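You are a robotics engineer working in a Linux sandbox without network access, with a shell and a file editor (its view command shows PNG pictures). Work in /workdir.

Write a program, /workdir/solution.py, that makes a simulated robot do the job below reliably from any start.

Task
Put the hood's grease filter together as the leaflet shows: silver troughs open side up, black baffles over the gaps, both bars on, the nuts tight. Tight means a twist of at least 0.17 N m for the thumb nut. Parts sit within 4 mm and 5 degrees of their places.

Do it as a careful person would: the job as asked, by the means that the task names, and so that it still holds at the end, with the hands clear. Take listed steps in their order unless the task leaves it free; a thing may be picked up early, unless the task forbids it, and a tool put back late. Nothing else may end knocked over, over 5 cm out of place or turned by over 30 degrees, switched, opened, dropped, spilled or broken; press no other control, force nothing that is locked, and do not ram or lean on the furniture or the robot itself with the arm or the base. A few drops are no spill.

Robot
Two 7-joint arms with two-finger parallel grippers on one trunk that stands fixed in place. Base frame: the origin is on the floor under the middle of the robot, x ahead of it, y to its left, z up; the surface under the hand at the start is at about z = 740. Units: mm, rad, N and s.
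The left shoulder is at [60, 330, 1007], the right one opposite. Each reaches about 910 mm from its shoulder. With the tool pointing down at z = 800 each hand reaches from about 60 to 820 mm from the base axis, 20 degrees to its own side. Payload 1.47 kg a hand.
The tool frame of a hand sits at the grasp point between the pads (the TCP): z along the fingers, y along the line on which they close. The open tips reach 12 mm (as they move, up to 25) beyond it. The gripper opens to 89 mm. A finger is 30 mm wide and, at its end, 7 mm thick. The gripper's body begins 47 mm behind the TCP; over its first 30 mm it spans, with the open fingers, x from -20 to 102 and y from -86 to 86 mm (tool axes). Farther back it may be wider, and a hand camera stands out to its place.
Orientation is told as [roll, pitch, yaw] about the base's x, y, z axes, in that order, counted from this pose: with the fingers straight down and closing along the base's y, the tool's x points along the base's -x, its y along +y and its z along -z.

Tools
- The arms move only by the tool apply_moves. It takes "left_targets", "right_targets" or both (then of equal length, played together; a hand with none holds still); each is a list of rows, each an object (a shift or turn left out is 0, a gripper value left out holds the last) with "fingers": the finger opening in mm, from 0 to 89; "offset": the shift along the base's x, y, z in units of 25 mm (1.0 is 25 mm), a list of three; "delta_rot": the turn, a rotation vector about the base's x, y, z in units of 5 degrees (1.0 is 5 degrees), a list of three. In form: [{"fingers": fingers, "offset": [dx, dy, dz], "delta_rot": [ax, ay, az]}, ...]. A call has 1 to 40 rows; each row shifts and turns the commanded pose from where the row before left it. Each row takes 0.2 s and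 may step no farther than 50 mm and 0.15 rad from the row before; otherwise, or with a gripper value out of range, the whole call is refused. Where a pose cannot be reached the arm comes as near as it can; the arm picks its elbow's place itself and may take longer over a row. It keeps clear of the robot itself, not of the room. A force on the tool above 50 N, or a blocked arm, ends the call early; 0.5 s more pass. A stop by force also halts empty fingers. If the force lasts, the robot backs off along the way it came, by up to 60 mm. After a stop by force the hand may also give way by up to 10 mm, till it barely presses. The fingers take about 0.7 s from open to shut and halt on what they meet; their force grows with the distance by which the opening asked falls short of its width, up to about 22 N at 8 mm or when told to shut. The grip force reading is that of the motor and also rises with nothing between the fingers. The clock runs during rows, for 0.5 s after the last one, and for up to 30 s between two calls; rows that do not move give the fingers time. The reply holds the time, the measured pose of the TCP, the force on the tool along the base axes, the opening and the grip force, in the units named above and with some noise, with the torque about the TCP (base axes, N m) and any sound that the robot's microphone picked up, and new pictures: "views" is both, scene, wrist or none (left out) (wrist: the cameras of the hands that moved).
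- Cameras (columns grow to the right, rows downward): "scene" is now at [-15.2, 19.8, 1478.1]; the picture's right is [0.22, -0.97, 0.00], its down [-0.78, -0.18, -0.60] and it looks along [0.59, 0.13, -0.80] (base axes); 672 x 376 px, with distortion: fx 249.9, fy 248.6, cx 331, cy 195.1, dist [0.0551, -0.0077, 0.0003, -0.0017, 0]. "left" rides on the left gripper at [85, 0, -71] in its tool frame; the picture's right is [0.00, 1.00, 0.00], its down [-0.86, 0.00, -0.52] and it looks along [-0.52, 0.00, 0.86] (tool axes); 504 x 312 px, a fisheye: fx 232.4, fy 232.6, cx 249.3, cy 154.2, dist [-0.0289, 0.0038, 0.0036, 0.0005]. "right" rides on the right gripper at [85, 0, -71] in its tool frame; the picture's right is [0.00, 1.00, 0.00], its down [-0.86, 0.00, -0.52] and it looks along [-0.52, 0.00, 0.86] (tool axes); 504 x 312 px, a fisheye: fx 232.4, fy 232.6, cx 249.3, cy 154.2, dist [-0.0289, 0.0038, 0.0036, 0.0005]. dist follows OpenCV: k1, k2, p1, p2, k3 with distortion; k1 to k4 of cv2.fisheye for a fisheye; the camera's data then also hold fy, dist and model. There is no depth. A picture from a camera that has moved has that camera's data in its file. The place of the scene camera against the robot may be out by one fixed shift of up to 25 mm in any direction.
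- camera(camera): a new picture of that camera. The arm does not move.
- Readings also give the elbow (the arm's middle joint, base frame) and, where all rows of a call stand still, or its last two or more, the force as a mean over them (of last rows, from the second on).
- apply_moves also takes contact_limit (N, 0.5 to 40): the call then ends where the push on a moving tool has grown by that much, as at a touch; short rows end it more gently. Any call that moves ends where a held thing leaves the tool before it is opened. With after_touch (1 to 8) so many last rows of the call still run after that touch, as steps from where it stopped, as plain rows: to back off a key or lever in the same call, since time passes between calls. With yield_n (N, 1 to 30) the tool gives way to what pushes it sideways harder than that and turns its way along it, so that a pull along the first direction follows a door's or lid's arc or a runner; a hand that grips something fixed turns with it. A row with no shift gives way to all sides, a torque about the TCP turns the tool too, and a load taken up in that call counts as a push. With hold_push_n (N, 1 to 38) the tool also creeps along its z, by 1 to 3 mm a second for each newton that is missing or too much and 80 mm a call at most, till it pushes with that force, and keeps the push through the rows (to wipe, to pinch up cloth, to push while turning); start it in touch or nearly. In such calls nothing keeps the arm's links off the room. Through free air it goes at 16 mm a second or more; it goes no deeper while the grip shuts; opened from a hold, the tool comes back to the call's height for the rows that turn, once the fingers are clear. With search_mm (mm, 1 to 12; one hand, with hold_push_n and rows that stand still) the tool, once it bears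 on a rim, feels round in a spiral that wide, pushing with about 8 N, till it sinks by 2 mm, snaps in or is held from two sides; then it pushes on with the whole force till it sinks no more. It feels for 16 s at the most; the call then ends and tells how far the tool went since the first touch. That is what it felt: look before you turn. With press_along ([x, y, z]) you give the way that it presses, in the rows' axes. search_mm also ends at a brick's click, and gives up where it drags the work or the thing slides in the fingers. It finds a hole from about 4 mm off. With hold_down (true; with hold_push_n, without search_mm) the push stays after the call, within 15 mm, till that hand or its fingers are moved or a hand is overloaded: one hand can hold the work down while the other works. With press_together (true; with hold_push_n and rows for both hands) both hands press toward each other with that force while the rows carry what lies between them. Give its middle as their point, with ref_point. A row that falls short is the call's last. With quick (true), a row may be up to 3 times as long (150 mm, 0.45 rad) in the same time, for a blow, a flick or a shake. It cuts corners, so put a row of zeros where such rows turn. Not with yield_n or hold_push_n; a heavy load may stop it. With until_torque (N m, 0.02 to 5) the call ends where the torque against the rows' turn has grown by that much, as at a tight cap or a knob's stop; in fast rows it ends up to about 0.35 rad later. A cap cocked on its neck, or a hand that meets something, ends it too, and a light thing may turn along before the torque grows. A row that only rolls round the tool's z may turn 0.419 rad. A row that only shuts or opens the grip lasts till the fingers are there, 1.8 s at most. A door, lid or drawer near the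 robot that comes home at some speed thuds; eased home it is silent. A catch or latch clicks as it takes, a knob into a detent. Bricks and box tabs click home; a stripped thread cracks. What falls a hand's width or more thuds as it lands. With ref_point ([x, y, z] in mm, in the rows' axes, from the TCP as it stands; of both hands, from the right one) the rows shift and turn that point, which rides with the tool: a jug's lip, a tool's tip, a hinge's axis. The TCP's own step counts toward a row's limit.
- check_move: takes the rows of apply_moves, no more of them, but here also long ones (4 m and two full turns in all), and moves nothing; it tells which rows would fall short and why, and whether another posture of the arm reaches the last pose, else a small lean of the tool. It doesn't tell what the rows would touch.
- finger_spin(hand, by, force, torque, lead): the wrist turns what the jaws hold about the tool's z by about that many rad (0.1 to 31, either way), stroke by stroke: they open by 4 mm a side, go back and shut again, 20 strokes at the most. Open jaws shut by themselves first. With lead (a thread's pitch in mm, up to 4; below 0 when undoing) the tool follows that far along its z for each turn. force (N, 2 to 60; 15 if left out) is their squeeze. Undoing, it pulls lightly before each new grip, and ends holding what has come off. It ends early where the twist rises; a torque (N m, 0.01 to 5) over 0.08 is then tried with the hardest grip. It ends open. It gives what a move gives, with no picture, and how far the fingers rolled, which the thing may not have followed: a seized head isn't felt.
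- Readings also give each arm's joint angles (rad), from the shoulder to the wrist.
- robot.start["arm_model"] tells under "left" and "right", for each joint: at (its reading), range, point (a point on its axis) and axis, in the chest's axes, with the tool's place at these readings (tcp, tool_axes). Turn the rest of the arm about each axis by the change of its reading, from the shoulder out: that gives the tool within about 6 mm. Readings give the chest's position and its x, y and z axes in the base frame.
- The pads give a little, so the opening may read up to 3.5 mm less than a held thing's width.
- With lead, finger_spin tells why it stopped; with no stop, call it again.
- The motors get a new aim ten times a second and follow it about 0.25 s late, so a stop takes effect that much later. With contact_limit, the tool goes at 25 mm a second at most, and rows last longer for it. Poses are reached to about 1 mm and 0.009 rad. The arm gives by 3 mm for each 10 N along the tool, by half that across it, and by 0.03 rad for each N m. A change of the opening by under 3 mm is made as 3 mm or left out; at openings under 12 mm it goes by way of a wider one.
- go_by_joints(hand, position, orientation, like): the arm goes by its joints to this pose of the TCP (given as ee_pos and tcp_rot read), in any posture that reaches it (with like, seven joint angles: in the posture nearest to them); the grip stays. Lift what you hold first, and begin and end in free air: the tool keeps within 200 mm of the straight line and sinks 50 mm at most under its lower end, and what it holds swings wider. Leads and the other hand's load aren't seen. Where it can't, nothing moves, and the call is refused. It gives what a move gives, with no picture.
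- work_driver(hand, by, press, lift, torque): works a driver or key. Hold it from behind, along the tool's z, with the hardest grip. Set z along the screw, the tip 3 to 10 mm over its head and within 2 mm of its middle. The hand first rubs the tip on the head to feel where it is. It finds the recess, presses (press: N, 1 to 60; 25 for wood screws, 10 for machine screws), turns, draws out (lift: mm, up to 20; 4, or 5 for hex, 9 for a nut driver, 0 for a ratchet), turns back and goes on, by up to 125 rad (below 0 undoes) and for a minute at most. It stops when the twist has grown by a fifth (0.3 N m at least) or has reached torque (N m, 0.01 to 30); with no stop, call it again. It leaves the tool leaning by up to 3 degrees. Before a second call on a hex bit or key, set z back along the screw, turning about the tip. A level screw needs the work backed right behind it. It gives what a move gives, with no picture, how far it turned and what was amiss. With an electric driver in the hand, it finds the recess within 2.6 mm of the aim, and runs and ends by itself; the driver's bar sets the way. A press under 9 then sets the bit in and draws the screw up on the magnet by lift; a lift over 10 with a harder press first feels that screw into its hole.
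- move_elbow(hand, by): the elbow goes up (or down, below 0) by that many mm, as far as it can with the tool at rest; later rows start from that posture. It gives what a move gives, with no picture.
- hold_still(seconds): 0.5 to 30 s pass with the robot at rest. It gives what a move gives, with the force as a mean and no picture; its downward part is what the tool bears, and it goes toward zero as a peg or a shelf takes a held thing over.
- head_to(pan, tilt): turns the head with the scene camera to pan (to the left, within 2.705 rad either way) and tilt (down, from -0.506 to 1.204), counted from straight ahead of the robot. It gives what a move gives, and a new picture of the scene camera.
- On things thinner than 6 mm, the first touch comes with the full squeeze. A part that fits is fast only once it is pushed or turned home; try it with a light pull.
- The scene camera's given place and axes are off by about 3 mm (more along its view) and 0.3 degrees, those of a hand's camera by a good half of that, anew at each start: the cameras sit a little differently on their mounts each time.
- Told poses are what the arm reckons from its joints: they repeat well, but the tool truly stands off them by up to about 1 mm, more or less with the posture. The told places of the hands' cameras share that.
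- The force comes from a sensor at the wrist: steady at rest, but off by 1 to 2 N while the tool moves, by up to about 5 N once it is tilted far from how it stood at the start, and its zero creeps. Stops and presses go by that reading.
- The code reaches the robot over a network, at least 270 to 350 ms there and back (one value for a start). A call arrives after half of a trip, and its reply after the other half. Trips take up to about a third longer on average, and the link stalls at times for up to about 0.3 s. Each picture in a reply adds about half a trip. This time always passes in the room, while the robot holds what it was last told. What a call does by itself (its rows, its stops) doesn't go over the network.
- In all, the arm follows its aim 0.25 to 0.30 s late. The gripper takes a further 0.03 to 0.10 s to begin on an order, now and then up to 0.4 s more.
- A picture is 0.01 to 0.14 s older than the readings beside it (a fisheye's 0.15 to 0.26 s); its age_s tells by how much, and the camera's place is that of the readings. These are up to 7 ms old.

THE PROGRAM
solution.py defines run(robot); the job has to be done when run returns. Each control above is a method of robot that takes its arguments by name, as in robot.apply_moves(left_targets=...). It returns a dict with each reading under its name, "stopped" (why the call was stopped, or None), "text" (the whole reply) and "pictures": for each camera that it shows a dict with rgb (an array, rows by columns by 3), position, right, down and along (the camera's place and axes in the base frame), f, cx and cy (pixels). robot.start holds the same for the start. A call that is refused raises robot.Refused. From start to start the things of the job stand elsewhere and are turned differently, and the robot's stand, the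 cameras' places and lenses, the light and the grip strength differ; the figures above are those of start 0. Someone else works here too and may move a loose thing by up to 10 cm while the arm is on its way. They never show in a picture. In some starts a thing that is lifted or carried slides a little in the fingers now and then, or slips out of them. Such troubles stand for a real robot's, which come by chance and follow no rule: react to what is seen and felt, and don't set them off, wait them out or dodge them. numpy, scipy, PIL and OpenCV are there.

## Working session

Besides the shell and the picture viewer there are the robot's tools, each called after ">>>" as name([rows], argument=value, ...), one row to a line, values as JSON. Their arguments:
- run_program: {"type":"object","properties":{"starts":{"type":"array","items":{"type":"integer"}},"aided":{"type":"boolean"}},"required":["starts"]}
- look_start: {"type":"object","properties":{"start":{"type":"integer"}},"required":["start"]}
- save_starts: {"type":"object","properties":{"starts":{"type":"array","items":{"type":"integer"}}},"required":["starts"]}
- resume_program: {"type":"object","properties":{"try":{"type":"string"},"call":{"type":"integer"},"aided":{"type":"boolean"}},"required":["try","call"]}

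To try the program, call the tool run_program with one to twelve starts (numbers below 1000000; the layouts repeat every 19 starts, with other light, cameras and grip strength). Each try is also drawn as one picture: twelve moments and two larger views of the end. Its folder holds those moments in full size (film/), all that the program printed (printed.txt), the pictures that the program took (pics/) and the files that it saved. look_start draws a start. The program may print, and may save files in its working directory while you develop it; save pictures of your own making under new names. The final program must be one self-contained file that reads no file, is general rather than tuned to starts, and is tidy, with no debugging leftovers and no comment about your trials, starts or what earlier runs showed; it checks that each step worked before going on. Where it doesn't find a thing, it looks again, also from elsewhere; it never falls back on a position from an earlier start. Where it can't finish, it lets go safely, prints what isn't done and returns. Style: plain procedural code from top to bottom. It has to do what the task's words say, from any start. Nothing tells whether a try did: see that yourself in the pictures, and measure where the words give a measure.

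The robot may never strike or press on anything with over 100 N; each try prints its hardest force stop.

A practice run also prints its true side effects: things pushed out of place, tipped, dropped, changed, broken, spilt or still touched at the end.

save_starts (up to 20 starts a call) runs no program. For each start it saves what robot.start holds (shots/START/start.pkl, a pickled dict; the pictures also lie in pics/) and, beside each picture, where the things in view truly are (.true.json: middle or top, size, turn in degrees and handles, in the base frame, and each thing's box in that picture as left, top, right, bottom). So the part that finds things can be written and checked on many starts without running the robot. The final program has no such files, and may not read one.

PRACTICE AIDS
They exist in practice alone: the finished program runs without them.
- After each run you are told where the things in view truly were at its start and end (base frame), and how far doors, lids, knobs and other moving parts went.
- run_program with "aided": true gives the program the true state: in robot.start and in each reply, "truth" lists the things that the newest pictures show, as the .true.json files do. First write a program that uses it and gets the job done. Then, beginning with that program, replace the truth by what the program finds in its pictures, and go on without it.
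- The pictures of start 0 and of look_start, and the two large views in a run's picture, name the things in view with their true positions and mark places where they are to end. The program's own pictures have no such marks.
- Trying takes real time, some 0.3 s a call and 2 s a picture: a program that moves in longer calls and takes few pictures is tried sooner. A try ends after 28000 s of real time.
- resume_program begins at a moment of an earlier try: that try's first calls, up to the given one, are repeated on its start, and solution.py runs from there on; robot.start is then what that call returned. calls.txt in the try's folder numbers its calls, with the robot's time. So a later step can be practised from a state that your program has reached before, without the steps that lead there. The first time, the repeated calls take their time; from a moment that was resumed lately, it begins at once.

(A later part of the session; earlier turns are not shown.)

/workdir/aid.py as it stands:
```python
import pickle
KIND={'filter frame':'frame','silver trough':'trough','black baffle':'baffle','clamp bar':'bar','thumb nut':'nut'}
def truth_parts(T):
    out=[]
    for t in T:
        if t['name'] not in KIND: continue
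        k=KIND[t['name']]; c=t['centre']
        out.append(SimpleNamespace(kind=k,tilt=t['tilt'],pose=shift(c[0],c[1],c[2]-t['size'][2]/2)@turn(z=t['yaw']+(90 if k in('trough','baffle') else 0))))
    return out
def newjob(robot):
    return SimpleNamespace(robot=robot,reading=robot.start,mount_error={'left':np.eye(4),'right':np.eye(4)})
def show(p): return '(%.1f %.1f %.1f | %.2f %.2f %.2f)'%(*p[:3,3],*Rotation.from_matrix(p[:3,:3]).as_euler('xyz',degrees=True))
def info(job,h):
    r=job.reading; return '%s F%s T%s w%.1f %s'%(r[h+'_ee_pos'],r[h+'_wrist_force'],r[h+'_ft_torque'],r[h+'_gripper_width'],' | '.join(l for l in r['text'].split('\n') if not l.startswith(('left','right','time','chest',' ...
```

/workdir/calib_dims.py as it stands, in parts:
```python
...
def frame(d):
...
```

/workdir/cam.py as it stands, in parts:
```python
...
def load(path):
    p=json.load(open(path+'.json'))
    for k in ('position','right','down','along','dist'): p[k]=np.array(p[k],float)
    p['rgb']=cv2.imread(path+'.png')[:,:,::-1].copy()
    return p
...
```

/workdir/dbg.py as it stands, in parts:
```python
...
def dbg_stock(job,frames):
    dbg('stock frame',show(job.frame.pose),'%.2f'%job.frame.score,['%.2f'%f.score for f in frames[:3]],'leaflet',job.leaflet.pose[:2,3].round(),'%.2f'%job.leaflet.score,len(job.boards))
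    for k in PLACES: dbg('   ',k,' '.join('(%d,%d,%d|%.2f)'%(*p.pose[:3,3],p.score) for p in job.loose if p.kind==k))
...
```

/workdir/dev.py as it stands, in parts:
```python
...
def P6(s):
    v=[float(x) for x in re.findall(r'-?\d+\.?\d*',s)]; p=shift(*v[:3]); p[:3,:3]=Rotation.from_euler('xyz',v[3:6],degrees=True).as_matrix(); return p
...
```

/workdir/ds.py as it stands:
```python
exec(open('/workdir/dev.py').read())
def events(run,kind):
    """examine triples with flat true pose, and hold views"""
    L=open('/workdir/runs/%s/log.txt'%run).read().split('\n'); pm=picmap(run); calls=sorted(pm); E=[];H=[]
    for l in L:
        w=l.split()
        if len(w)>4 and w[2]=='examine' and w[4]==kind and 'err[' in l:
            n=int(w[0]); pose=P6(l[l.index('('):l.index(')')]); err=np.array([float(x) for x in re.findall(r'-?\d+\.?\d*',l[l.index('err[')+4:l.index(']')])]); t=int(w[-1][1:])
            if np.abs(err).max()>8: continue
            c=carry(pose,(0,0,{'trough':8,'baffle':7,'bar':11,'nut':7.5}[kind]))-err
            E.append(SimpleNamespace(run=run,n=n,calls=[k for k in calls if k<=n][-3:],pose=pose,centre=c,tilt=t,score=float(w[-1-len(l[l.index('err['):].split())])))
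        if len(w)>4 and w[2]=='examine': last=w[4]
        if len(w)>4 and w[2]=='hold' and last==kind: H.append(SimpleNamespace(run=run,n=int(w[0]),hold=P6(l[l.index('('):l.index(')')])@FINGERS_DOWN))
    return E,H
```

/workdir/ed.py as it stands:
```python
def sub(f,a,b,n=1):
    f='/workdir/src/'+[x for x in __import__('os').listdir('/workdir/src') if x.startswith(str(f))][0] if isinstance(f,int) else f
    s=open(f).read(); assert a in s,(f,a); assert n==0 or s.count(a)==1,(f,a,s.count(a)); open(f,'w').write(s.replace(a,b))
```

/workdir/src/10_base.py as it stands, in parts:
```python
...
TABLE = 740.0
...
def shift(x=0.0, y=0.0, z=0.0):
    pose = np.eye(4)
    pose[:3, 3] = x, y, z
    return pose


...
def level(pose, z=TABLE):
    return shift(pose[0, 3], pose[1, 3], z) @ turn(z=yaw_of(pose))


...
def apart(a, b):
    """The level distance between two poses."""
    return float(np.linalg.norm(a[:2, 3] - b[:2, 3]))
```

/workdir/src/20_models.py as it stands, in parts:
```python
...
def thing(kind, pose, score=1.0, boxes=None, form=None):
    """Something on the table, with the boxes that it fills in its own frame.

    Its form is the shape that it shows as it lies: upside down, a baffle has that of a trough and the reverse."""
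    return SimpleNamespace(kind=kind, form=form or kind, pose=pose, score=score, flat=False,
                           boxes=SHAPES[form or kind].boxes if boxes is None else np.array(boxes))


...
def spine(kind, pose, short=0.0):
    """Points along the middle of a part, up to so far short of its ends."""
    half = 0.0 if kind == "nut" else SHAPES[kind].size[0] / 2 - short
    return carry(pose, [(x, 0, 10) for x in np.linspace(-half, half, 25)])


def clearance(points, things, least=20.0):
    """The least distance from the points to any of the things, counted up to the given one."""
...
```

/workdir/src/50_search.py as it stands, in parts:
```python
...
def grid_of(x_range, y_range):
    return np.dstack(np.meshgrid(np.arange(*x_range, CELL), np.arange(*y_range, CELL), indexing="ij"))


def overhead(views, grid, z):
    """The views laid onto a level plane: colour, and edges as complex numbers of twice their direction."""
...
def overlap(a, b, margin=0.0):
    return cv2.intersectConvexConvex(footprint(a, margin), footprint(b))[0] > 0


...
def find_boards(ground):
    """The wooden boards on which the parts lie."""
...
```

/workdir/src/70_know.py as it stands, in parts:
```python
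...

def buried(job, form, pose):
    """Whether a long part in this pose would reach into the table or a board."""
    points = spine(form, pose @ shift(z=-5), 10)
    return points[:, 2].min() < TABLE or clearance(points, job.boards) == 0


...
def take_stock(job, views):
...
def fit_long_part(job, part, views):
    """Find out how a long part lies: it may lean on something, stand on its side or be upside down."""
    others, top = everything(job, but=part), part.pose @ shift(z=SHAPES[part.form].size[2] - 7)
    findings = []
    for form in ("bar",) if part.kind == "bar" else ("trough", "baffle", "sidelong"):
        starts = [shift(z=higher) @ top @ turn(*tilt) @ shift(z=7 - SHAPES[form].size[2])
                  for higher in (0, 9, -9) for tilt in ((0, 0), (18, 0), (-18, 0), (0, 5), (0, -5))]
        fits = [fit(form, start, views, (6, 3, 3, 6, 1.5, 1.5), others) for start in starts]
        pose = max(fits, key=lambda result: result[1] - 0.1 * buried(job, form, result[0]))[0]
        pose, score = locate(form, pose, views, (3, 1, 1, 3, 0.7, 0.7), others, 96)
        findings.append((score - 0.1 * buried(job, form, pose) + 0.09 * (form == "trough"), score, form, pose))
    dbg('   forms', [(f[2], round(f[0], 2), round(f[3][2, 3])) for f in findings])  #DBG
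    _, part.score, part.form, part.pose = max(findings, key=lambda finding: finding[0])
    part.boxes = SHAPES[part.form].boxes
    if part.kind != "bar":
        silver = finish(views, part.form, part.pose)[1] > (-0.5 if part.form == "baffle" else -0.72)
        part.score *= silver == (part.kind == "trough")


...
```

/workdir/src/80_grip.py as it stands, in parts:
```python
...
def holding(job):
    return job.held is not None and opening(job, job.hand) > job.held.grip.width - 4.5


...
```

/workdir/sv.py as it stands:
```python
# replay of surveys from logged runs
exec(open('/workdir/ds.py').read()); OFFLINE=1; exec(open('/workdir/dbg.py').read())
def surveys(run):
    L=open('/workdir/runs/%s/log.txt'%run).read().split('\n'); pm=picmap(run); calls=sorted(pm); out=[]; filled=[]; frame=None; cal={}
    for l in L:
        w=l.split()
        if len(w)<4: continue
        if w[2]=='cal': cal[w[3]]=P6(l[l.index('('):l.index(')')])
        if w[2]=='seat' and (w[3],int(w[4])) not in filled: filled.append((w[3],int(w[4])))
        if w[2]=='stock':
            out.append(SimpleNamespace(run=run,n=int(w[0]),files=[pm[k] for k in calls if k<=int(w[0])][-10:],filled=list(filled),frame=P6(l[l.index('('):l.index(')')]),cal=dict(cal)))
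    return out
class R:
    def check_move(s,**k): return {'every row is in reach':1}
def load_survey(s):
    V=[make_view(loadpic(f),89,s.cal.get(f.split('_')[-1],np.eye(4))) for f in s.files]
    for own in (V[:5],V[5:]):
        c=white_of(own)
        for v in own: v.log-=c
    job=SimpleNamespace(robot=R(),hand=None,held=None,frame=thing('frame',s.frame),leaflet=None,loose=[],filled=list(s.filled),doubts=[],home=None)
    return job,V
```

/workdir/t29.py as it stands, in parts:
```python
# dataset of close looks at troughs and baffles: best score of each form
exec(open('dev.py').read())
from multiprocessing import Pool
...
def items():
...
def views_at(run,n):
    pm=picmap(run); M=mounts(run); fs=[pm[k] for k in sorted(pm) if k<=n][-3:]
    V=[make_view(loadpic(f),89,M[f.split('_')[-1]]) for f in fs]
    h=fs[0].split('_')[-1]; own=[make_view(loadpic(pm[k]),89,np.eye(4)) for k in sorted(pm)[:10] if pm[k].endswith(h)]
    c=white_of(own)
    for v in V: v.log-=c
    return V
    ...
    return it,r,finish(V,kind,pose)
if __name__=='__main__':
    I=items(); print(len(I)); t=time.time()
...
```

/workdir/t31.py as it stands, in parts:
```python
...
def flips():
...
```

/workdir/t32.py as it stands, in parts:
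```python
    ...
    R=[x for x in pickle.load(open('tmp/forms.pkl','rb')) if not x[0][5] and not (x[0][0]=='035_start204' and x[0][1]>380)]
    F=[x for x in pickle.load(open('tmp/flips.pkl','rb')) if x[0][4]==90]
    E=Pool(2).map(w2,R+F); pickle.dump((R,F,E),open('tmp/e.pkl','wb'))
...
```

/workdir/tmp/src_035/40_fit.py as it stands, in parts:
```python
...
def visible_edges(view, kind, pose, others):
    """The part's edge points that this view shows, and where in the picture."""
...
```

```bash
cd /workdir && cat > t33.py <<'EOF'
exec(open('sv.py').read())
exec(open('t29.py').read().split("if __name__")[0].replace("exec(open('dev.py').read())",""))
def dbg(*a): LAST.append(a)
LAST=[]
def runwork(a):
    run,its=a; S=surveys(run); job,V=load_survey(S[0]); grid=grid_of((150,1000),(-680,760))
    job.boards=find_boards(overhead(V,grid,TABLE+5)); out=[]; rng=np.random.default_rng(0)
    L=open('runs/%s/log.txt'%run).read().split('\n')
    for it in its:
        _,n,kind,pose,score,bad=it; job.filled=[]
        for l in L:
            w=l.split()
            if len(w)>4 and int(w[0])<n:
                if w[2]=='seat' and (w[3],int(w[4])) not in job.filled: job.filled.append((w[3],int(w[4])))
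                if w[2]=='frame': job.frame.pose=level(P6(l[l.index('('):l.index(')')]))
        z=pose[2,3]+rng.normal()*3+(14 if score==45 else 0)
        part=thing(kind,level(pose@shift(rng.normal()*4,rng.normal()*1.5),z)); job.loose=[part]; t=time.time()
        fit_long_part(job,part,views_at(run,n)); out.append((it,part,LAST[-1][1],time.time()-t))
    return out
if __name__=='__main__':
    I=[x[0] for x in pickle.load(open('tmp/flips.pkl','rb'))]+items()
    runs=sorted({i[0] for i in I},reverse=True)
    if len(sys.argv)>1: runs=[r for r in runs if r.startswith(tuple(sys.argv[1:]))]
    R=sum(Pool(2).map(runwork,[(r,[i for i in I if i[0]==r]) for r in runs],1),[]); pickle.dump(R,open('tmp/t33.pkl','wb'))
    print(len(R),'time',np.mean([r[3] for r in R]))
    for it,p,f,t in R:
        d=np.linalg.norm((p.pose-it[3])[:3,3])
        if it[4]>1 or it[5] or p.form!=p.kind or d>1.5 or p.score<0.6: print(it[0],it[1],it[2],it[4],int(it[5]),show(it[3]),'->',p.form,show(p.pose) if it[4]<=1 else '','%.2f'%p.score,[(float(x[1]),x[2]) for x in f])
EOF
time python3 t33.py 037 038 035_start194 035_start204 | cut -c1-230
```

```text
117 time 5.047713783052233
038_start305 75 trough 90 0 (382.0 -64.0 740.0 | 0.00 0.00 -90.00) -> baffle  0.77 [(0.61, 740), (0.77, 741), (0.39, 726)]
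038_start305 83 trough 90 0 (382.0 -64.0 740.0 | 0.00 0.00 -90.00) -> baffle  0.66 [(0.61, 740), (0.66, 741), (0.41, 728)]
038_start305 122 baffle 90 0 (342.0 186.0 740.0 | 0.00 0.00 90.00) -> trough  0.75 [(0.84, 740), (0.67, 737), (0.55, 743)]
038_start305 130 baffle 90 0 (342.0 186.0 740.0 | 0.00 0.00 90.00) -> trough  0.74 [(0.83, 741), (0.68, 741), (0.47, 712)]
038_start305 167 trough 45 0 (382.0 -314.0 740.0 | 0.00 0.00 -90.00) -> sidelong  0.72 [(0.54, 739), (0.52, 756), (0.72, 741)]
038_start305 203 baffle 45 0 (262.0 11.0 740.0 | 0.00 0.00 90.00) -> sidelong  0.78 [(0.57, 746), (0.5, 744), (0.78, 739)]
038_start305 211 baffle 45 0 (262.0 11.0 740.0 | 0.00 0.00 90.00) -> sidelong  0.82 [(0.57, 748), (0.52, 753), (0.82, 740)]
038_start305 250 trough 90 0 (262.0 261.0 740.0 | 0.00 0.00 -90.00) -> baffle  0.74 [(0.64, 740), (0.74, 741), (0.4, 727)]
038_start305 258 trough 90 0 (262.0 261.0 740.0 | 0.00 0.00 -90.00) -> baffle  0.72 [(0.63, 741), (0.72, 741), (0.44, 725)]
038_start204 75 trough 90 0 (478.4 43.1 740.0 | 0.00 0.00 -90.00) -> baffle  0.78 [(0.67, 742), (0.78, 741), (0.46, 743)]
038_start204 83 trough 90 0 (478.4 43.1 740.0 | 0.00 0.00 -90.00) -> baffle  0.63 [(0.63, 741), (0.63, 741), (0.35, 727)]
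038_start204 120 baffle 90 0 (438.4 293.1 740.0 | 0.00 0.00 90.00) -> trough  0.78 [(0.87, 740), (0.58, 738), (0.53, 744)]
038_start204 157 trough 45 0 (398.4 43.1 740.0 | 0.00 0.00 -90.00) -> sidelong  0.73 [(0.56, 737), (0.59, 754), (0.73, 740)]
038_start204 165 trough 45 0 (398.4 43.1 740.0 | 0.00 0.00 -90.00) -> sidelong  0.76 [(0.52, 737), (0.5, 755), (0.76, 741)]
038_start204 202 baffle 45 0 (338.4 43.1 740.0 | 0.00 0.00 90.00) -> sidelong  0.81 [(0.55, 749), (0.51, 753), (0.81, 740)]
038_start204 210 baffle 45 0 (338.4 43.1 740.0 | 0.00 0.00 90.00) -> sidelong  0.89 [(0.58, 749), (0.57, 756), (0.89, 740)]
038_start198 73 trough 90 0 (382.3 118.7 740.0 | 0.00 0.00 -90.00) -> baffle  0.69 [(0.64, 741), (0.69, 741), (0.43, 724)]
038_start198 81 trough 90 0 (382.3 118.7 740.0 | 0.00 0.00 -90.00) -> baffle  0.70 [(0.65, 739), (0.7, 742), (0.41, 728)]
038_start198 118 baffle 90 0 (382.3 443.7 740.0 | 0.00 0.00 90.00) -> trough  0.83 [(0.92, 741), (0.71, 740), (0.5, 737)]
038_start198 155 trough 45 0 (302.3 43.7 740.0 | 0.00 0.00 -90.00) -> sidelong  0.67 [(0.57, 748), (0.53, 754), (0.67, 740)]
038_start198 163 trough 45 0 (302.3 43.7 740.0 | 0.00 0.00 -90.00) -> sidelong  0.80 [(0.53, 750), (0.49, 755), (0.8, 740)]
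038_start198 200 baffle 45 0 (242.3 43.7 740.0 | 0.00 0.00 90.00) -> sidelong  0.84 [(0.52, 749), (0.53, 755), (0.84, 740)]
038_start198 208 baffle 45 0 (242.3 43.7 740.0 | 0.00 0.00 90.00) -> sidelong  0.79 [(0.6, 747), (0.51, 750), (0.79, 739)]
037_start204 75 trough 90 0 (478.3 43.1 740.0 | 0.00 0.00 -90.00) -> baffle  0.72 [(0.68, 740), (0.72, 741), (0.42, 728)]
037_start204 129 baffle 45 0 (438.3 293.1 740.0 | 0.00 0.00 90.00) -> sidelong  0.83 [(0.54, 748), (0.55, 754), (0.83, 740)]
037_start204 169 baffle 90 0 (398.3 43.1 740.0 | 0.00 0.00 90.00) -> trough  0.76 [(0.85, 741), (0.68, 738), (0.52, 737)]
037_start198 80 trough 90 0 (362.1 43.9 740.0 | 0.00 0.00 -90.00) -> baffle  0.75 [(0.69, 741), (0.75, 742), (0.39, 738)]
035_start204 341 baffle 0.65 0 (729.5 -148.1 749.1 | -3.89 5.58 92.24) -> baffle (725.0 -147.1 757.4 | 33.11 -0.58 93.01) 0.78 [(0.72, 756), (0.78, 757), (0.53, 749)]
035_start204 383 baffle 0.58 0 (439.8 51.2 753.9 | 4.72 -0.73 89.71) -> sidelong (433.7 51.1 739.5 | -1.54 -0.09 89.70) 0.83 [(0.56, 747), (0.58, 753), (0.83, 740)]
035_start204 421 baffle 0.71 0 (457.4 49.5 731.8 | 0.65 1.81 89.62) -> trough (455.2 50.4 739.9 | -3.13 0.11 89.44) 0.78 [(0.87, 740), (0.56, 738), (0.48, 713)]
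035_start204 439 baffle 0.71 0 (437.8 301.9 735.8 | -8.69 4.89 89.39) -> trough (435.5 302.3 740.0 | -2.03 0.37 89.83) 0.78 [(0.87, 740), (0.7, 740), (0.41, 736)]
035_start204 459 baffle 0.78 0 (437.7 299.5 731.6 | 1.32 1.79 89.66) -> trough (435.5 300.4 739.9 | -3.20 0.28 89.52) 0.78 [(0.87, 740), (0.7, 739), (0.49, 713)]
035_start204 479 baffle 0.75 0 (437.2 301.0 731.4 | 1.20 1.71 89.94) -> trough (435.1 301.9 739.7 | -3.14 0.25 89.75) 0.78 [(0.87, 740), (0.6, 739), (0.47, 713)]
035_start204 499 baffle 0.75 0 (436.7 302.3 734.9 | -6.65 4.37 89.20) -> trough (435.3 302.6 739.4 | -4.30 -0.10 89.76) 0.78 [(0.87, 739), (0.7, 740), (0.54, 743)]
035_start204 517 baffle 0.72 0 (438.4 299.8 731.7 | -0.96 1.77 89.97) -> trough (435.4 300.6 740.8 | -0.96 0.63 89.60) 0.79 [(0.88, 741), (0.64, 726), (0.46, 713)]
035_start204 536 baffle 0.77 0 (437.3 301.3 731.4 | 0.45 1.78 90.13) -> trough (434.6 302.1 740.4 | -1.45 0.63 89.86) 0.81 [(0.9, 740), (0.66, 731), (0.5, 713)]
035_start204 555 baffle 0.73 0 (437.5 301.1 731.5 | 0.26 1.77 90.11) -> trough (435.1 302.0 740.1 | -2.62 0.39 89.81) 0.78 [(0.87, 740), (0.67, 726), (0.51, 713)]
035_start204 575 baffle 0.72 0 (437.8 301.5 732.1 | 0.11 1.97 90.14) -> trough (435.6 302.4 740.5 | -3.23 0.46 89.81) 0.78 [(0.87, 741), (0.67, 727), (0.45, 711)]
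035_start204 595 baffle 0.73 0 (437.6 301.1 731.7 | 0.36 1.68 89.97) -> trough (435.5 302.0 740.2 | -3.51 0.36 89.60) 0.78 [(0.87, 740), (0.66, 726), (0.49, 713)]
035_start204 615 baffle 0.73 0 (437.5 300.8 732.2 | 0.38 1.96 90.02) -> trough (435.1 301.7 741.0 | -2.35 0.66 89.61) 0.77 [(0.86, 741), (0.69, 740), (0.48, 712)]
035_start204 635 baffle 0.79 0 (437.7 300.9 731.5 | 1.44 1.64 89.50) -> trough (435.2 301.7 740.3 | -1.86 0.38 89.39) 0.78 [(0.87, 740), (0.69, 731), (0.49, 713)]
035_start204 655 baffle 0.77 0 (437.6 300.7 731.5 | 1.12 1.67 89.90) -> trough (435.2 301.5 740.3 | -2.15 0.38 89.69) 0.78 [(0.87, 740), (0.67, 731), (0.48, 713)]
035_start204 675 baffle 0.76 0 (437.2 301.4 731.1 | -0.31 1.32 89.98) -> trough (435.1 302.2 739.7 | -3.57 -0.03 89.62) 0.78 [(0.87, 740), (0.66, 731), (0.52, 713)]
035_start204 713 baffle 0.73 0 (440.0 298.2 737.8 | -15.39 3.12 89.56) -> trough (436.9 301.7 740.3 | -3.16 0.23 89.97) 0.79 [(0.88, 740), (0.71, 741), (0.5, 713)]
035_start204 753 baffle 0.75 0 (453.7 300.3 731.7 | 3.31 1.63 89.98) -> trough (452.1 301.3 740.1 | -4.33 0.25 89.79) 0.78 [(0.87, 740), (0.66, 731), (0.49, 713)]
035_start204 773 baffle 0.75 0 (437.0 50.7 731.3 | 0.15 1.62 89.78) -> trough (434.8 51.5 739.6 | -3.39 0.07 89.58) 0.77 [(0.86, 740), (0.65, 731), (0.47, 712)]
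035_start204 793 baffle 0.74 0 (437.5 51.4 731.4 | -1.30 1.66 90.09) -> trough (434.8 52.1 740.6 | -2.16 0.53 89.71) 0.78 [(0.87, 741), (0.69, 740), (0.48, 713)]
035_start204 812 baffle 0.73 0 (437.7 50.9 731.4 | -0.27 1.62 89.86) -> trough (435.4 51.8 739.7 | -3.30 0.13 89.57) 0.78 [(0.87, 740), (0.69, 737), (0.47, 712)]
035_start204 830 baffle 0.73 0 (437.0 50.4 731.9 | -1.43 1.96 90.13) -> trough (434.4 51.2 740.8 | -2.07 0.63 89.79) 0.78 [(0.87, 741), (0.63, 732), (0.44, 710)]
035_start204 850 baffle 0.72 0 (437.6 49.4 731.6 | -0.40 1.74 90.08) -> trough (435.1 50.3 740.0 | -2.63 0.19 89.82) 0.77 [(0.86, 740), (0.66, 726), (0.48, 712)]
035_start204 870 baffle 0.7 0 (437.5 52.9 735.0 | -7.87 -3.07 90.79) -> trough (434.7 52.3 740.2 | -1.65 0.30 89.80) 0.78 [(0.87, 740), (0.69, 739), (0.46, 714)]
035_start204 904 baffle 0.75 0 (438.0 51.8 731.4 | -7.36 1.44 90.07) -> trough (434.6 52.4 740.3 | -1.34 0.30 89.76) 0.79 [(0.88, 740), (0.65, 731), (0.47, 712)]
035_start204 918 baffle 0.8 0 (407.4 49.3 731.0 | 6.49 1.48 87.73) -> trough (406.4 50.0 740.4 | -1.78 0.50 87.53) 0.82 [(0.91, 740), (0.69, 731), (0.5, 726)]
035_start204 933 baffle 0.75 0 (374.3 47.1 729.2 | 2.87 0.46 84.89) -> trough (373.3 47.5 739.5 | -2.49 -0.27 84.28) 0.77 [(0.86, 740), (0.71, 731), (0.49, 714)]
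035_start204 971 baffle 0.79 0 (377.2 46.8 728.3 | 2.41 0.08 80.93) -> trough (376.8 46.8 740.2 | -3.85 0.24 80.68) 0.78 [(0.87, 740), (0.69, 728), (0.48, 713)]
035_start204 987 baffle 0.72 0 (342.4 45.3 724.2 | -0.98 -2.14 78.60) -> trough (341.7 44.4 740.5 | -1.14 0.40 78.25) 0.81 [(0.9, 741), (0.68, 736), (0.46, 723)]
035_start204 1001 baffle 0.69 0 (306.6 43.5 724.0 | 6.19 -2.04 77.41) -> trough (307.6 42.3 740.5 | -1.62 0.48 76.99) 0.81 [(0.9, 740), (0.78, 741), (0.48, 714)]
035_start204 1016 baffle 0.71 0 (272.5 42.6 721.0 | -1.81 -3.71 76.20) -> trough (271.4 40.8 739.6 | -1.84 -0.01 75.90) 0.82 [(0.91, 740), (0.69, 728), (0.46, 713)]
035_start204 1032 baffle 0.0 1 (216.7 -44.9 718.8 | 14.86 -4.15 75.60) -> trough (199.9 -110.4 701.7 | -13.75 0.27 76.14) 0.00 [(0.37, 702), (0.28, 703), (0.29, 711)]
035_start204 1063 baffle 0.86 1 (614.8 75.2 750.3 | -3.57 -0.27 1.73) -> trough (616.0 71.3 735.5 | -17.64 -0.01 1.58) 0.98 [(1.07, 735), (0.9, 741), (0.74, 728)]
035_start204 1094 baffle 0.89 1 (618.7 -20.6 750.1 | -3.09 0.25 1.71) -> trough (601.6 -21.6 736.2 | 0.72 0.12 1.72) 0.98 [(1.07, 736), (0.88, 750), (0.51, 735)]
035_start204 1125 baffle 0.87 1 (616.9 26.2 750.6 | -1.93 -0.08 1.60) -> baffle (616.7 26.4 741.4 | 2.72 1.20 1.55) 0.96 [(0.94, 750), (0.96, 741), (0.63, 729)]
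035_start204 1156 baffle 0.87 1 (614.9 75.3 750.3 | -3.68 -0.44 1.72) -> trough (620.1 75.6 750.4 | -0.85 0.04 1.82) 0.83 [(0.92, 750), (0.87, 749), (0.68, 729)]
035_start204 1187 baffle 0.87 1 (616.8 26.1 751.0 | -2.71 -0.41 1.55) -> trough (621.2 24.7 739.2 | -2.60 0.51 1.61) 0.91 [(1.0, 739), (0.93, 738), (0.76, 730)]
035_start204 1218 baffle 0.86 1 (618.4 -20.5 750.1 | -2.17 0.35 1.72) -> trough (621.7 -19.4 743.8 | -0.83 0.89 1.94) 0.86 [(0.95, 744), (0.87, 750), (0.7, 727)]
035_start204 1249 baffle 0.85 1 (615.1 75.3 751.4 | -3.47 -0.28 1.80) -> trough (615.8 74.4 741.5 | -1.77 0.22 1.46) 0.83 [(0.92, 741), (0.83, 751), (0.81, 730)]
035_start204 1280 baffle 0.89 1 (616.7 26.4 750.8 | -2.28 -0.47 1.53) -> trough (615.5 29.8 741.7 | 17.47 -0.42 1.25) 0.79 [(0.88, 742), (0.65, 743), (0.46, 728)]
035_start204 1311 baffle 0.87 1 (619.6 -19.1 744.2 | 6.56 -3.50 1.54) -> trough (621.6 -20.9 741.1 | -2.70 -0.12 1.42) 0.92 [(1.01, 741), (0.93, 741), (0.66, 727)]
035_start204 1342 baffle 0.88 1 (615.0 75.3 749.8 | -3.73 -0.56 1.67) -> trough (613.2 74.4 738.4 | -0.67 0.31 1.60) 0.93 [(1.02, 738), (0.96, 740), (0.77, 735)]
035_start204 1373 baffle 0.87 1 (616.6 26.3 750.5 | -1.70 -0.06 1.64) -> baffle (616.9 25.9 740.5 | 0.14 0.65 1.52) 0.96 [(0.86, 742), (0.96, 740), (0.83, 725)]
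035_start204 1404 baffle 0.87 1 (618.5 -20.6 750.2 | -3.09 -0.03 1.74) -> trough (623.2 -21.7 739.1 | -4.66 1.53 0.82) 0.85 [(0.94, 739), (0.88, 736), (0.82, 726)]
035_start204 1435 baffle 0.84 1 (618.8 -20.7 750.5 | -3.09 0.16 1.72) -> trough (618.9 -15.3 738.1 | 18.29 -0.04 1.94) 0.81 [(0.9, 738), (0.89, 741), (0.74, 733)]
035_start204 1466 baffle 0.86 1 (614.9 75.3 750.0 | -3.59 0.04 1.78) -> trough (613.8 74.3 739.0 | -1.42 0.30 1.54) 0.90 [(0.99, 739), (0.9, 741), (0.76, 735)]
035_start204 1497 baffle 0.88 1 (616.3 26.6 745.9 | 4.17 2.72 1.40) -> trough (622.1 26.7 749.2 | 0.03 0.54 1.62) 0.87 [(0.96, 749), (0.93, 741), (0.56, 725)]
035_start194 297 baffle 0.82 1 (621.1 37.8 750.5 | 4.35 0.02 99.59) -> trough (627.2 36.9 739.4 | -14.14 0.09 99.80) 0.00 [(0.98, 739), (0.9, 741), (0.71, 729)]
035_start194 326 baffle 0.69 1 (615.4 -137.3 738.9 | -2.08 5.83 95.29) -> baffle (614.1 -135.7 756.2 | 0.38 -5.28 95.70) 0.84 [(0.63, 747), (0.84, 756), (0.4, 731)]
035_start194 355 baffle 0.86 1 (621.5 37.8 747.7 | 2.42 -2.09 99.92) -> trough (617.3 34.3 736.5 | 11.95 0.15 99.37) 0.00 [(0.93, 736), (0.78, 740), (0.82, 729)]
035_start194 384 baffle 0.0 1 (433.4 11.5 752.4 | -21.95 -0.52 99.35) -> trough (434.8 12.2 750.5 | -22.77 0.37 99.63) 0.65 [(0.74, 750), (0.65, 743), (0.71, 722)]
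035_start194 415 baffle 0.83 1 (614.1 -135.6 756.1 | 0.53 -5.26 95.70) -> baffle (613.9 -135.6 755.9 | 1.16 -5.08 95.74) 0.84 [(0.66, 756), (0.84, 756), (0.52, 740)]
035_start194 444 baffle 0.77 1 (573.8 29.4 747.3 | -2.27 -2.71 99.54) -> trough (573.5 31.8 739.5 | -3.32 -0.37 99.42) 0.94 [(1.03, 740), (0.94, 741), (0.8, 726)]
035_start194 473 baffle 0.59 1 (434.6 11.7 753.2 | -24.71 0.21 99.54) -> trough (430.5 9.9 744.7 | -5.05 3.08 100.34) 0.63 [(0.72, 745), (0.67, 746), (0.65, 728)]
035_start194 529 baffle 0.82 1 (614.6 -135.4 756.5 | 0.11 -5.17 95.67) -> baffle (614.5 -135.6 756.5 | 0.40 -5.38 95.64) 0.82 [(0.66, 756), (0.82, 756), (0.46, 742)]
035_start194 558 baffle 0.86 1 (528.0 21.7 749.8 | -2.25 -0.85 100.08) -> trough (531.1 23.9 735.6 | -16.69 -0.07 99.59) 0.98 [(1.07, 736), (0.93, 737), (0.84, 728)]
035_start194 587 baffle 0.0 1 (430.0 49.6 766.9 | 8.36 1.23 100.64) -> trough (424.3 42.6 756.1 | 20.09 0.32 99.61) 0.64 [(0.73, 756), (0.59, 763), (0.71, 754)]
035_start194 616 baffle 0.82 1 (527.1 21.2 750.9 | 2.91 -0.10 99.89) -> baffle (528.2 21.0 742.9 | -5.26 0.25 99.55) 0.94 [(0.92, 751), (0.94, 743), (0.27, 725)]
035_start194 645 baffle 0.86 1 (527.3 23.8 750.1 | 0.58 -0.03 99.72) -> trough (526.5 27.9 738.9 | -3.40 0.39 100.37) 0.87 [(0.96, 739), (0.76, 745), (0.56, 738)]
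035_start194 674 baffle 0.54 1 (434.2 1.5 751.6 | -7.64 0.30 99.82) -> trough (433.3 10.4 740.8 | -19.13 0.74 99.55) 0.58 [(0.67, 741), (0.59, 752), (0.63, 743)]
035_start194 705 baffle 0.84 1 (621.6 38.2 748.4 | 1.22 -1.56 99.92) -> trough (619.9 36.7 741.0 | 1.64 -0.35 99.40) 0.00 [(0.94, 741), (0.85, 742), (0.74, 727)]
035_start194 734 baffle 0.87 1 (527.4 23.0 748.6 | 1.21 1.00 99.67) -> trough (526.9 17.4 741.2 | 2.06 -0.14 100.16) 0.95 [(1.04, 741), (0.85, 744), (0.81, 726)]
035_start194 763 baffle 0.0 1 (437.6 -2.6 765.5 | 6.28 0.03 99.50) -> trough (429.9 -0.7 743.3 | 6.74 -0.42 99.63) 0.00 [(0.72, 743), (0.59, 747), (0.62, 739)]
035_start194 792 baffle 0.72 1 (615.3 -135.2 750.7 | -1.50 -1.61 95.26) -> baffle (614.5 -135.5 756.4 | -0.32 -5.40 95.59) 0.85 [(0.64, 756), (0.85, 756), (0.43, 733)]
035_start194 821 baffle 0.84 1 (527.2 21.3 749.9 | 3.00 -0.97 100.08) -> baffle (531.5 20.5 739.4 | -17.78 -0.08 99.57) 0.99 [(0.94, 750), (0.99, 739), (0.69, 735)]
035_start194 850 baffle 0.0 1 (574.8 32.1 748.2 | 0.08 -1.88 99.51) -> trough (573.1 35.2 733.4 | -0.37 -4.90 98.79) 0.00 [(0.96, 733), (0.9, 746), (0.75, 720)]
035_start194 879 baffle 0.83 1 (621.4 36.7 749.7 | 3.38 -1.37 99.90) -> trough (621.6 37.8 750.7 | -0.61 -0.24 99.70) 0.00 [(0.86, 751), (0.82, 751), (0.7, 728)]
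035_start194 908 baffle 0.85 1 (527.1 23.6 750.1 | 1.56 -0.21 99.72) -> trough (527.6 28.1 742.8 | -5.19 0.78 100.51) 0.89 [(0.98, 743), (0.93, 740), (0.8, 723)]
035_start194 937 baffle 0.0 1 (434.6 0.9 751.6 | -8.51 0.24 99.77) -> baffle (433.8 7.8 736.4 | -17.57 0.38 99.74) 0.73 [(0.71, 743), (0.73, 736), (0.66, 730)]
035_start194 966 baffle 0.65 1 (616.4 -135.1 747.4 | -0.33 0.86 94.12) -> baffle (614.4 -135.6 756.7 | -0.24 -5.58 95.58) 0.85 [(0.64, 752), (0.85, 757), (0.49, 741)]
real	5m28.422s
user	10m46.570s
sys	0m1.333s
```

```bash
cd /workdir && cat > /tmp/e4.py <<'EOF'
from ed import sub
sub(70,'''def buried(job, form, pose):
    """Whether a long part in this pose would reach into the table or a board."""
    points = spine(form, pose @ shift(z=-5), 10)
    return points[:, 2].min() < TABLE or clearance(points, job.boards) == 0
''','''def unlikeliness(job, form, pose, views, others):
    """A fit counts for less if it reaches into the table or a board, and the more of its edges are hidden."""
    points = spine(form, pose @ shift(z=-5), 10)
    shown, possible = (sum(len(visible_edges(view, form, pose, screen)[0]) for view in views) for screen in (others, ()))
    return 0.1 * (points[:, 2].min() < TABLE or clearance(points, job.boards) == 0) + 0.5 - 0.5 * shown / (possible + 1)
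''')
sub(70,'''result[1] - 0.1 * buried(job, form, result[0]))[0]''','''result[1] - unlikeliness(job, form, result[0], views, others))[0]''')
sub(70,'''        findings.append((score - 0.1 * buried(job, form, pose) + 0.09 * (form == "trough"), score, form, pose))''',
'''        merit = score - unlikeliness(job, form, pose, views, others) + 0.06 * (form == "trough")
        findings.append((merit, score, form, pose))''')
sub('t33.py',"job.boards=find_boards(overhead(V,grid,TABLE+5)); out=[]","job.filled=[]; take_stock(job,V); loose0=job.loose; out=[]")
sub('t33.py',"job.loose=[part]; t=time.time()","""t=time.time()
        gone=[i[3] for i in its if i[1]<=n]; job.loose=[part]+[p for p in loose0 if p.kind!='nut' and not any(apart(p.pose,g)<20 for g in gone) and not overlap(p,part,-5) and not run.startswith(('037','038'))]""")
sub('t33.py',"def dbg(*a): LAST.append(a)","def dbg(*a): LAST.append(a)\ndef dbg_stock(*a): pass")
s=open('t33.py').read(); open('t33.py','w').write(s[:s.index("    for it,p,f,t in R")])
EOF
python3 - < /tmp/e4.py; time python3 t33.py
```

```text
Still running in the background as job /tmp/bash_jobs.1000/7b2747628f5c (pid 10204).
```

```bash
cd /workdir && cat t27.py | head -30; python3 - <<'EOF'
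import glob,re,numpy as np
S=[]
for f in sorted(glob.glob('/workdir/runs/02[4-8]_*/log.txt')+glob.glob('/workdir/runs/035_*/log.txt')):
    cur=[]
    for l in open(f):
        w=l.split()
        if len(w)>2 and w[2]=='tap': cur.append(float(l.split(']')[1].split()[0]))
        elif len(w)>2 and w[2] in('spin','SETBACK') and cur: S.append((f.split('/')[3],cur,w[2])); cur=[]
ok=[s for s in S if s[2]=='spin']
print(len(ok),'top',np.percentile([max(s[1]) for s in ok],[0,1,5,50,95,100]),'first',np.percentile([s[1][0] for s in ok],[0,1,5,50,95,100]))
print('depth',np.percentile([max(s[1])-s[1][-1] for s in ok],[0,1,5,50,95,99,100]),'last',np.percentile([s[1][-1] for s in ok],[0,1,5,50,95,99,100]),'n',np.percentile([len(s[1]) for s in ok],[50,90,95,99,100]))
for s in S:
    if s[2]!='spin' or len(s[1])>14 or s[1][0]<777: print(s[0],s[2],len(s[1]),s[1][:8],s[1][-1])
EOF
```

```text
import glob,re,numpy as np
S=[]
for f in sorted(glob.glob('runs/02[4-8]_*/log.txt')+glob.glob('runs/035_*/log.txt')):
    cur=[]
    for l in open(f):
        w=l.split()
        if len(w)<3: continue
        if w[2]=='tap':
            v=[float(x) for x in re.findall(r'-?\d+\.?\d*',l[l.index('['):])]; cur.append(v)
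        elif w[2] in('spin','SETBACK') and cur:
            S.append((f,cur,w[2],'shut on nothing' in l)); cur=[]
print(len(S))
d=np.array([max(t[2] for t in c)-c[-1][2] for f,c,e,n in S if e=='spin' and not n]); print('depth',np.percentile(d,[0,2,10,50,90,98,100]).round(1), np.sort(d)[-8:].round(1))
top=np.array([max(t[2] for t in c) for f,c,e,n in S]); print('top',np.percentile(top,[0,2,10,50,90,98,100]).round(1))
p=np.array([c[-1][:2] for f,c,e,n in S if e=='spin' and not n]); print('where',p.mean(0).round(2),p.std(0).round(2),np.abs(p).max(0))
print('count',np.bincount([len(c) for f,c,e,n in S]))
for f,c,e,n in S:
    t=max(x[2] for x in c)
    if len(c)>7 or t-c[0][2]>1: print(f[5:17],e,n,' '.join('(%.1f,%.1f|%.1f)'%(x[0],x[1],t-x[2]) for x in c[:14]))
134 top [776.9   777.133 777.5   778.    779.61  782.9  ] first [774.4   775.493 777.365 778.    779.575 782.9  ]
depth [2.4   2.433 2.765 3.1   3.3   3.534 4.4  ] last [773.6   773.999 774.3   774.9   776.435 778.47  780.   ] n [ 2.    6.7   9.35 15.01 21.  ]
024_start7 SETBACK 37 [774.9, 778.2, 778.0, 778.1, 778.1, 778.1, 778.1, 778.2] 778.0
024_start7 SETBACK 37 [775.2, 778.4, 778.2, 778.5, 778.6, 778.4, 778.2, 778.1] 778.1
024_start9 spin 11 [774.4, 777.6, 777.4, 777.4, 777.5, 777.6, 777.5, 777.0] 774.5
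025_start49 spin 16 [777.6, 777.7, 777.7, 777.7, 777.5, 774.5, 777.6, 777.4] 774.6
025_start51 spin 6 [776.9, 776.9, 776.8, 775.9, 776.2, 773.9] 773.9
035_start207 SETBACK 36 [775.2, 778.1, 778.3, 778.1, 778.1, 778.3, 778.2, 778.1] 778.1
035_start207 spin 21 [774.8, 777.9, 777.8, 777.7, 778.0, 777.8, 777.9, 777.7] 773.6
```

```bash
cd /workdir && cat > /tmp/e5.py <<'EOF'
from ed import sub
sub(90,'''    for _ in range(36):
        point = likeliest''','''    for _ in range(24):
        point = likeliest''')
sub(90,'''        if not (touched and holding(job)):
            break
''','''        sunk_by = max((tap.height for tap in taps), default=TABLE + STUD - 0.2) - height
        if not (touched and holding(job)) or sunk_by > 4:
            break
''')
sub(90,'''if any(tap.height > height + 2.3 for tap in taps) and (not''','''if sunk_by > 2.3 and (not''')
sub(10,'''BOARD = 8.0
''','''BOARD = 8.0
STUD = 38.0
''')
sub(20,'((121, 82.5, 0), (126, 87.5, 38))]','((121, 82.5, 0), (126, 87.5, STUD))]')
EOF
python3 - < /tmp/e5.py; cat /tmp/bash_jobs.1000/7b2747628f5c/stdout
```

```text
(no output)
```

```bash
cd /workdir && cat /tmp/bash_jobs.1000/7b2747628f5c/stdout; cat > t34.py <<'EOF'
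exec(open('dev.py').read())
R=pickle.load(open('tmp/t33.pkl','rb')); P=lambda a:np.percentile(a,[0,1,5,50,95,99,100]).round(2)
fl=lambda it: it[4]==90 or (it[0]=='035_start204' and 400<it[1]<1020); side=lambda it: it[4]==45 or (it[0],it[1])==('035_start204',383)
for name,sel in (('trough up',lambda it:it[2]=='trough' and it[4]<=1 and not it[5]),('baffle up',lambda it:it[2]=='baffle' and it[4]<=1 and not it[5] and not fl(it) and not side(it)),('trough fl',lambda it:it[2]=='trough' and fl(it)),('baffle fl',lambda it:it[2]=='baffle' and fl(it)),('side',side)):
    G=[r for r in R if sel(r[0])]; m=np.array([[x[1] for x in r[2]] for r in G])
    print(name,len(G),'t-b',P(m[:,0]-m[:,1]),'s-max',P(m[:,2]-m[:,:2].max(1)),'score',P([r[1].score for r in G]))
for it,p,f,t in R:
    d=np.linalg.norm((p.pose-it[3])[:3,3])
    if not fl(it) and not side(it) and not it[5] and (p.form!=p.kind or d>2 or p.score<0.6): print(it[0],it[1],it[2],it[4],show(it[3]),'->',p.form,show(p.pose),'%.2f'%p.score,[(float(x[1]),x[2]) for x in f])
print('rejected before:')
for it,p,f,t in R:
    if it[5] and it[0] not in('035_start204',): print(it[0],it[1],it[2],it[4],it[3][:3,3].round(),'->',p.form,p.pose[:3,3].round(),'%.2f'%p.score)
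EOF
python3 t34.py | cut -c1-220
```

```text
514 time 6.299420954188484
trough up 237 t-b [-0.03  0.01  0.05  0.11  0.18  0.23  0.27] s-max [-0.49 -0.41 -0.39 -0.3  -0.23 -0.2  -0.17] score [0.63 0.66 0.69 0.78 0.83 0.85 0.87]
baffle up 180 t-b [-0.26 -0.25 -0.23 -0.18 -0.11 -0.08 -0.07] s-max [-0.48 -0.46 -0.42 -0.33 -0.23 -0.22 -0.21] score [0.72 0.75 0.78 0.83 0.88 0.88 0.89]
trough fl 10 t-b [-0.2  -0.19 -0.17 -0.08 -0.05 -0.04 -0.04] s-max [-0.38 -0.38 -0.37 -0.3  -0.25 -0.24 -0.24] score [0.63 0.63 0.64 0.72 0.78 0.78 0.78]
baffle fl 34 t-b [0.09 0.1  0.12 0.17 0.25 0.27 0.28] s-max [-0.44 -0.43 -0.41 -0.36 -0.3  -0.27 -0.26] score [0.74 0.74 0.76 0.78 0.82 0.82 0.83]
side 13 t-b [-0.07 -0.07 -0.06 -0.01  0.05  0.06  0.06] s-max [0.13 0.13 0.14 0.26 0.31 0.31 0.31] score [0.67 0.68 0.7  0.8  0.86 0.88 0.89]
035_start204 341 baffle 0.65 (729.5 -148.1 749.1 | -3.89 5.58 92.24) -> baffle (725.0 -147.1 757.4 | 33.11 -0.58 93.01) 0.78 [(0.69, 756), (0.77, 757), (0.53, 749)]
025_start45 344 baffle 0.75 (746.3 -234.2 750.8 | -4.14 -1.88 89.78) -> baffle (746.2 -231.1 752.0 | -3.81 -0.82 89.79) 0.76 [(0.6, 754), (0.75, 752), (0.42, 741)]
025_start41 86 trough 0.76 (664.2 364.0 748.6 | 1.98 -0.13 89.98) -> trough (665.4 363.3 752.4 | -10.45 0.92 89.98) 0.77 [(0.83, 752), (0.76, 749), (0.59, 745)]
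024_start7 218 trough 0.81 (597.2 64.7 744.7 | 1.53 -0.59 95.45) -> baffle (595.1 66.2 748.9 | 9.85 -1.62 95.50) 0.75 [(0.69, 745), (0.72, 749), (0.51, 741)]
024_start6 192 baffle 0.8 (610.6 -230.9 748.0 | 0.55 -0.22 94.41) -> baffle (610.4 -228.4 748.2 | 0.60 1.26 94.54) 0.80 [(0.58, 749), (0.79, 748), (0.42, 732)]
024_start3 251 trough 0.82 (598.7 -13.4 746.2 | -3.28 -0.32 6.29) -> baffle (597.8 -15.5 750.5 | -12.37 1.44 6.43) 0.75 [(0.7, 745), (0.71, 750), (0.52, 743)]
024_start3 330 baffle 0.85 (766.0 -181.1 749.6 | -1.28 -0.90 90.11) -> baffle (766.2 -181.6 746.8 | -2.75 0.88 90.17) 0.84 [(0.64, 753), (0.84, 747), (0.45, 734)]
024_start17 442 baffle 0.85 (781.8 -142.5 748.7 | -1.40 -0.47 87.43) -> baffle (781.8 -141.1 750.2 | -1.83 -0.51 87.45) 0.84 [(0.71, 752), (0.84, 750), (0.59, 730)]
024_start15 208 trough 0.73 (745.1 316.4 750.6 | 2.38 0.67 89.97) -> trough (745.9 316.8 748.7 | 0.72 -0.18 90.15) 0.74 [(0.8, 749), (0.68, 748), (0.52, 749)]
024_start14 135 trough 0.8 (715.2 311.2 747.5 | -0.04 -0.33 88.21) -> trough (715.3 310.5 750.0 | -6.69 0.52 88.20) 0.80 [(0.86, 750), (0.78, 746), (0.57, 747)]
rejected before:
035_start194 297 baffle 0.82 [621.  38. 750.] -> baffle [621.  38. 751.] 0.83
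035_start194 326 baffle 0.69 [ 615. -137.  739.] -> baffle [ 614. -136.  756.] 0.84
035_start194 355 baffle 0.86 [622.  38. 748.] -> baffle [621.  37. 751.] 0.82
035_start194 384 baffle 0.0 [433.  12. 752.] -> baffle [430.  11. 756.] 0.62
035_start194 415 baffle 0.83 [ 614. -136.  756.] -> baffle [ 614. -136.  756.] 0.84
035_start194 444 baffle 0.77 [574.  29. 747.] -> baffle [574.  30. 751.] 0.76
035_start194 473 baffle 0.59 [435.  12. 753.] -> trough [434.  17. 750.] 0.64
035_start194 529 baffle 0.82 [ 615. -135.  756.] -> baffle [ 615. -136.  756.] 0.82
035_start194 558 baffle 0.86 [528.  22. 750.] -> baffle [528.  21. 750.] 0.84
035_start194 587 baffle 0.0 [430.  50. 767.] -> sidelong [425.  49. 754.] 0.71
035_start194 616 baffle 0.82 [527.  21. 751.] -> baffle [527.  21. 751.] 0.83
035_start194 645 baffle 0.86 [527.  24. 750.] -> baffle [528.  24. 750.] 0.86
035_start194 674 baffle 0.54 [434.   2. 752.] -> trough [432.   1. 762.] 0.00
035_start194 705 baffle 0.84 [622.  38. 748.] -> baffle [622.  37. 751.] 0.80
035_start194 734 baffle 0.87 [527.  23. 749.] -> baffle [528.  23. 749.] 0.87
035_start194 763 baffle 0.0 [438.  -3. 766.] -> trough [432.   0. 765.] 0.00
035_start194 792 baffle 0.72 [ 615. -135.  751.] -> baffle [ 614. -136.  756.] 0.85
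035_start194 821 baffle 0.84 [527.  21. 750.] -> baffle [527.  21. 751.] 0.84
035_start194 850 baffle 0.0 [575.  32. 748.] -> baffle [575.  32. 750.] 0.00
035_start194 879 baffle 0.83 [621.  37. 750.] -> baffle [621.  37. 751.] 0.82
035_start194 908 baffle 0.85 [527.  24. 750.] -> baffle [527.  24. 750.] 0.85
035_start194 937 baffle 0.0 [435.   1. 752.] -> trough [429.  -1. 743.] 0.62
035_start194 966 baffle 0.65 [ 616. -135.  747.] -> baffle [ 614. -136.  757.] 0.85
024_start15 105 trough 0.49 [564. 316. 750.] -> trough [564. 316. 752.] 0.51
```

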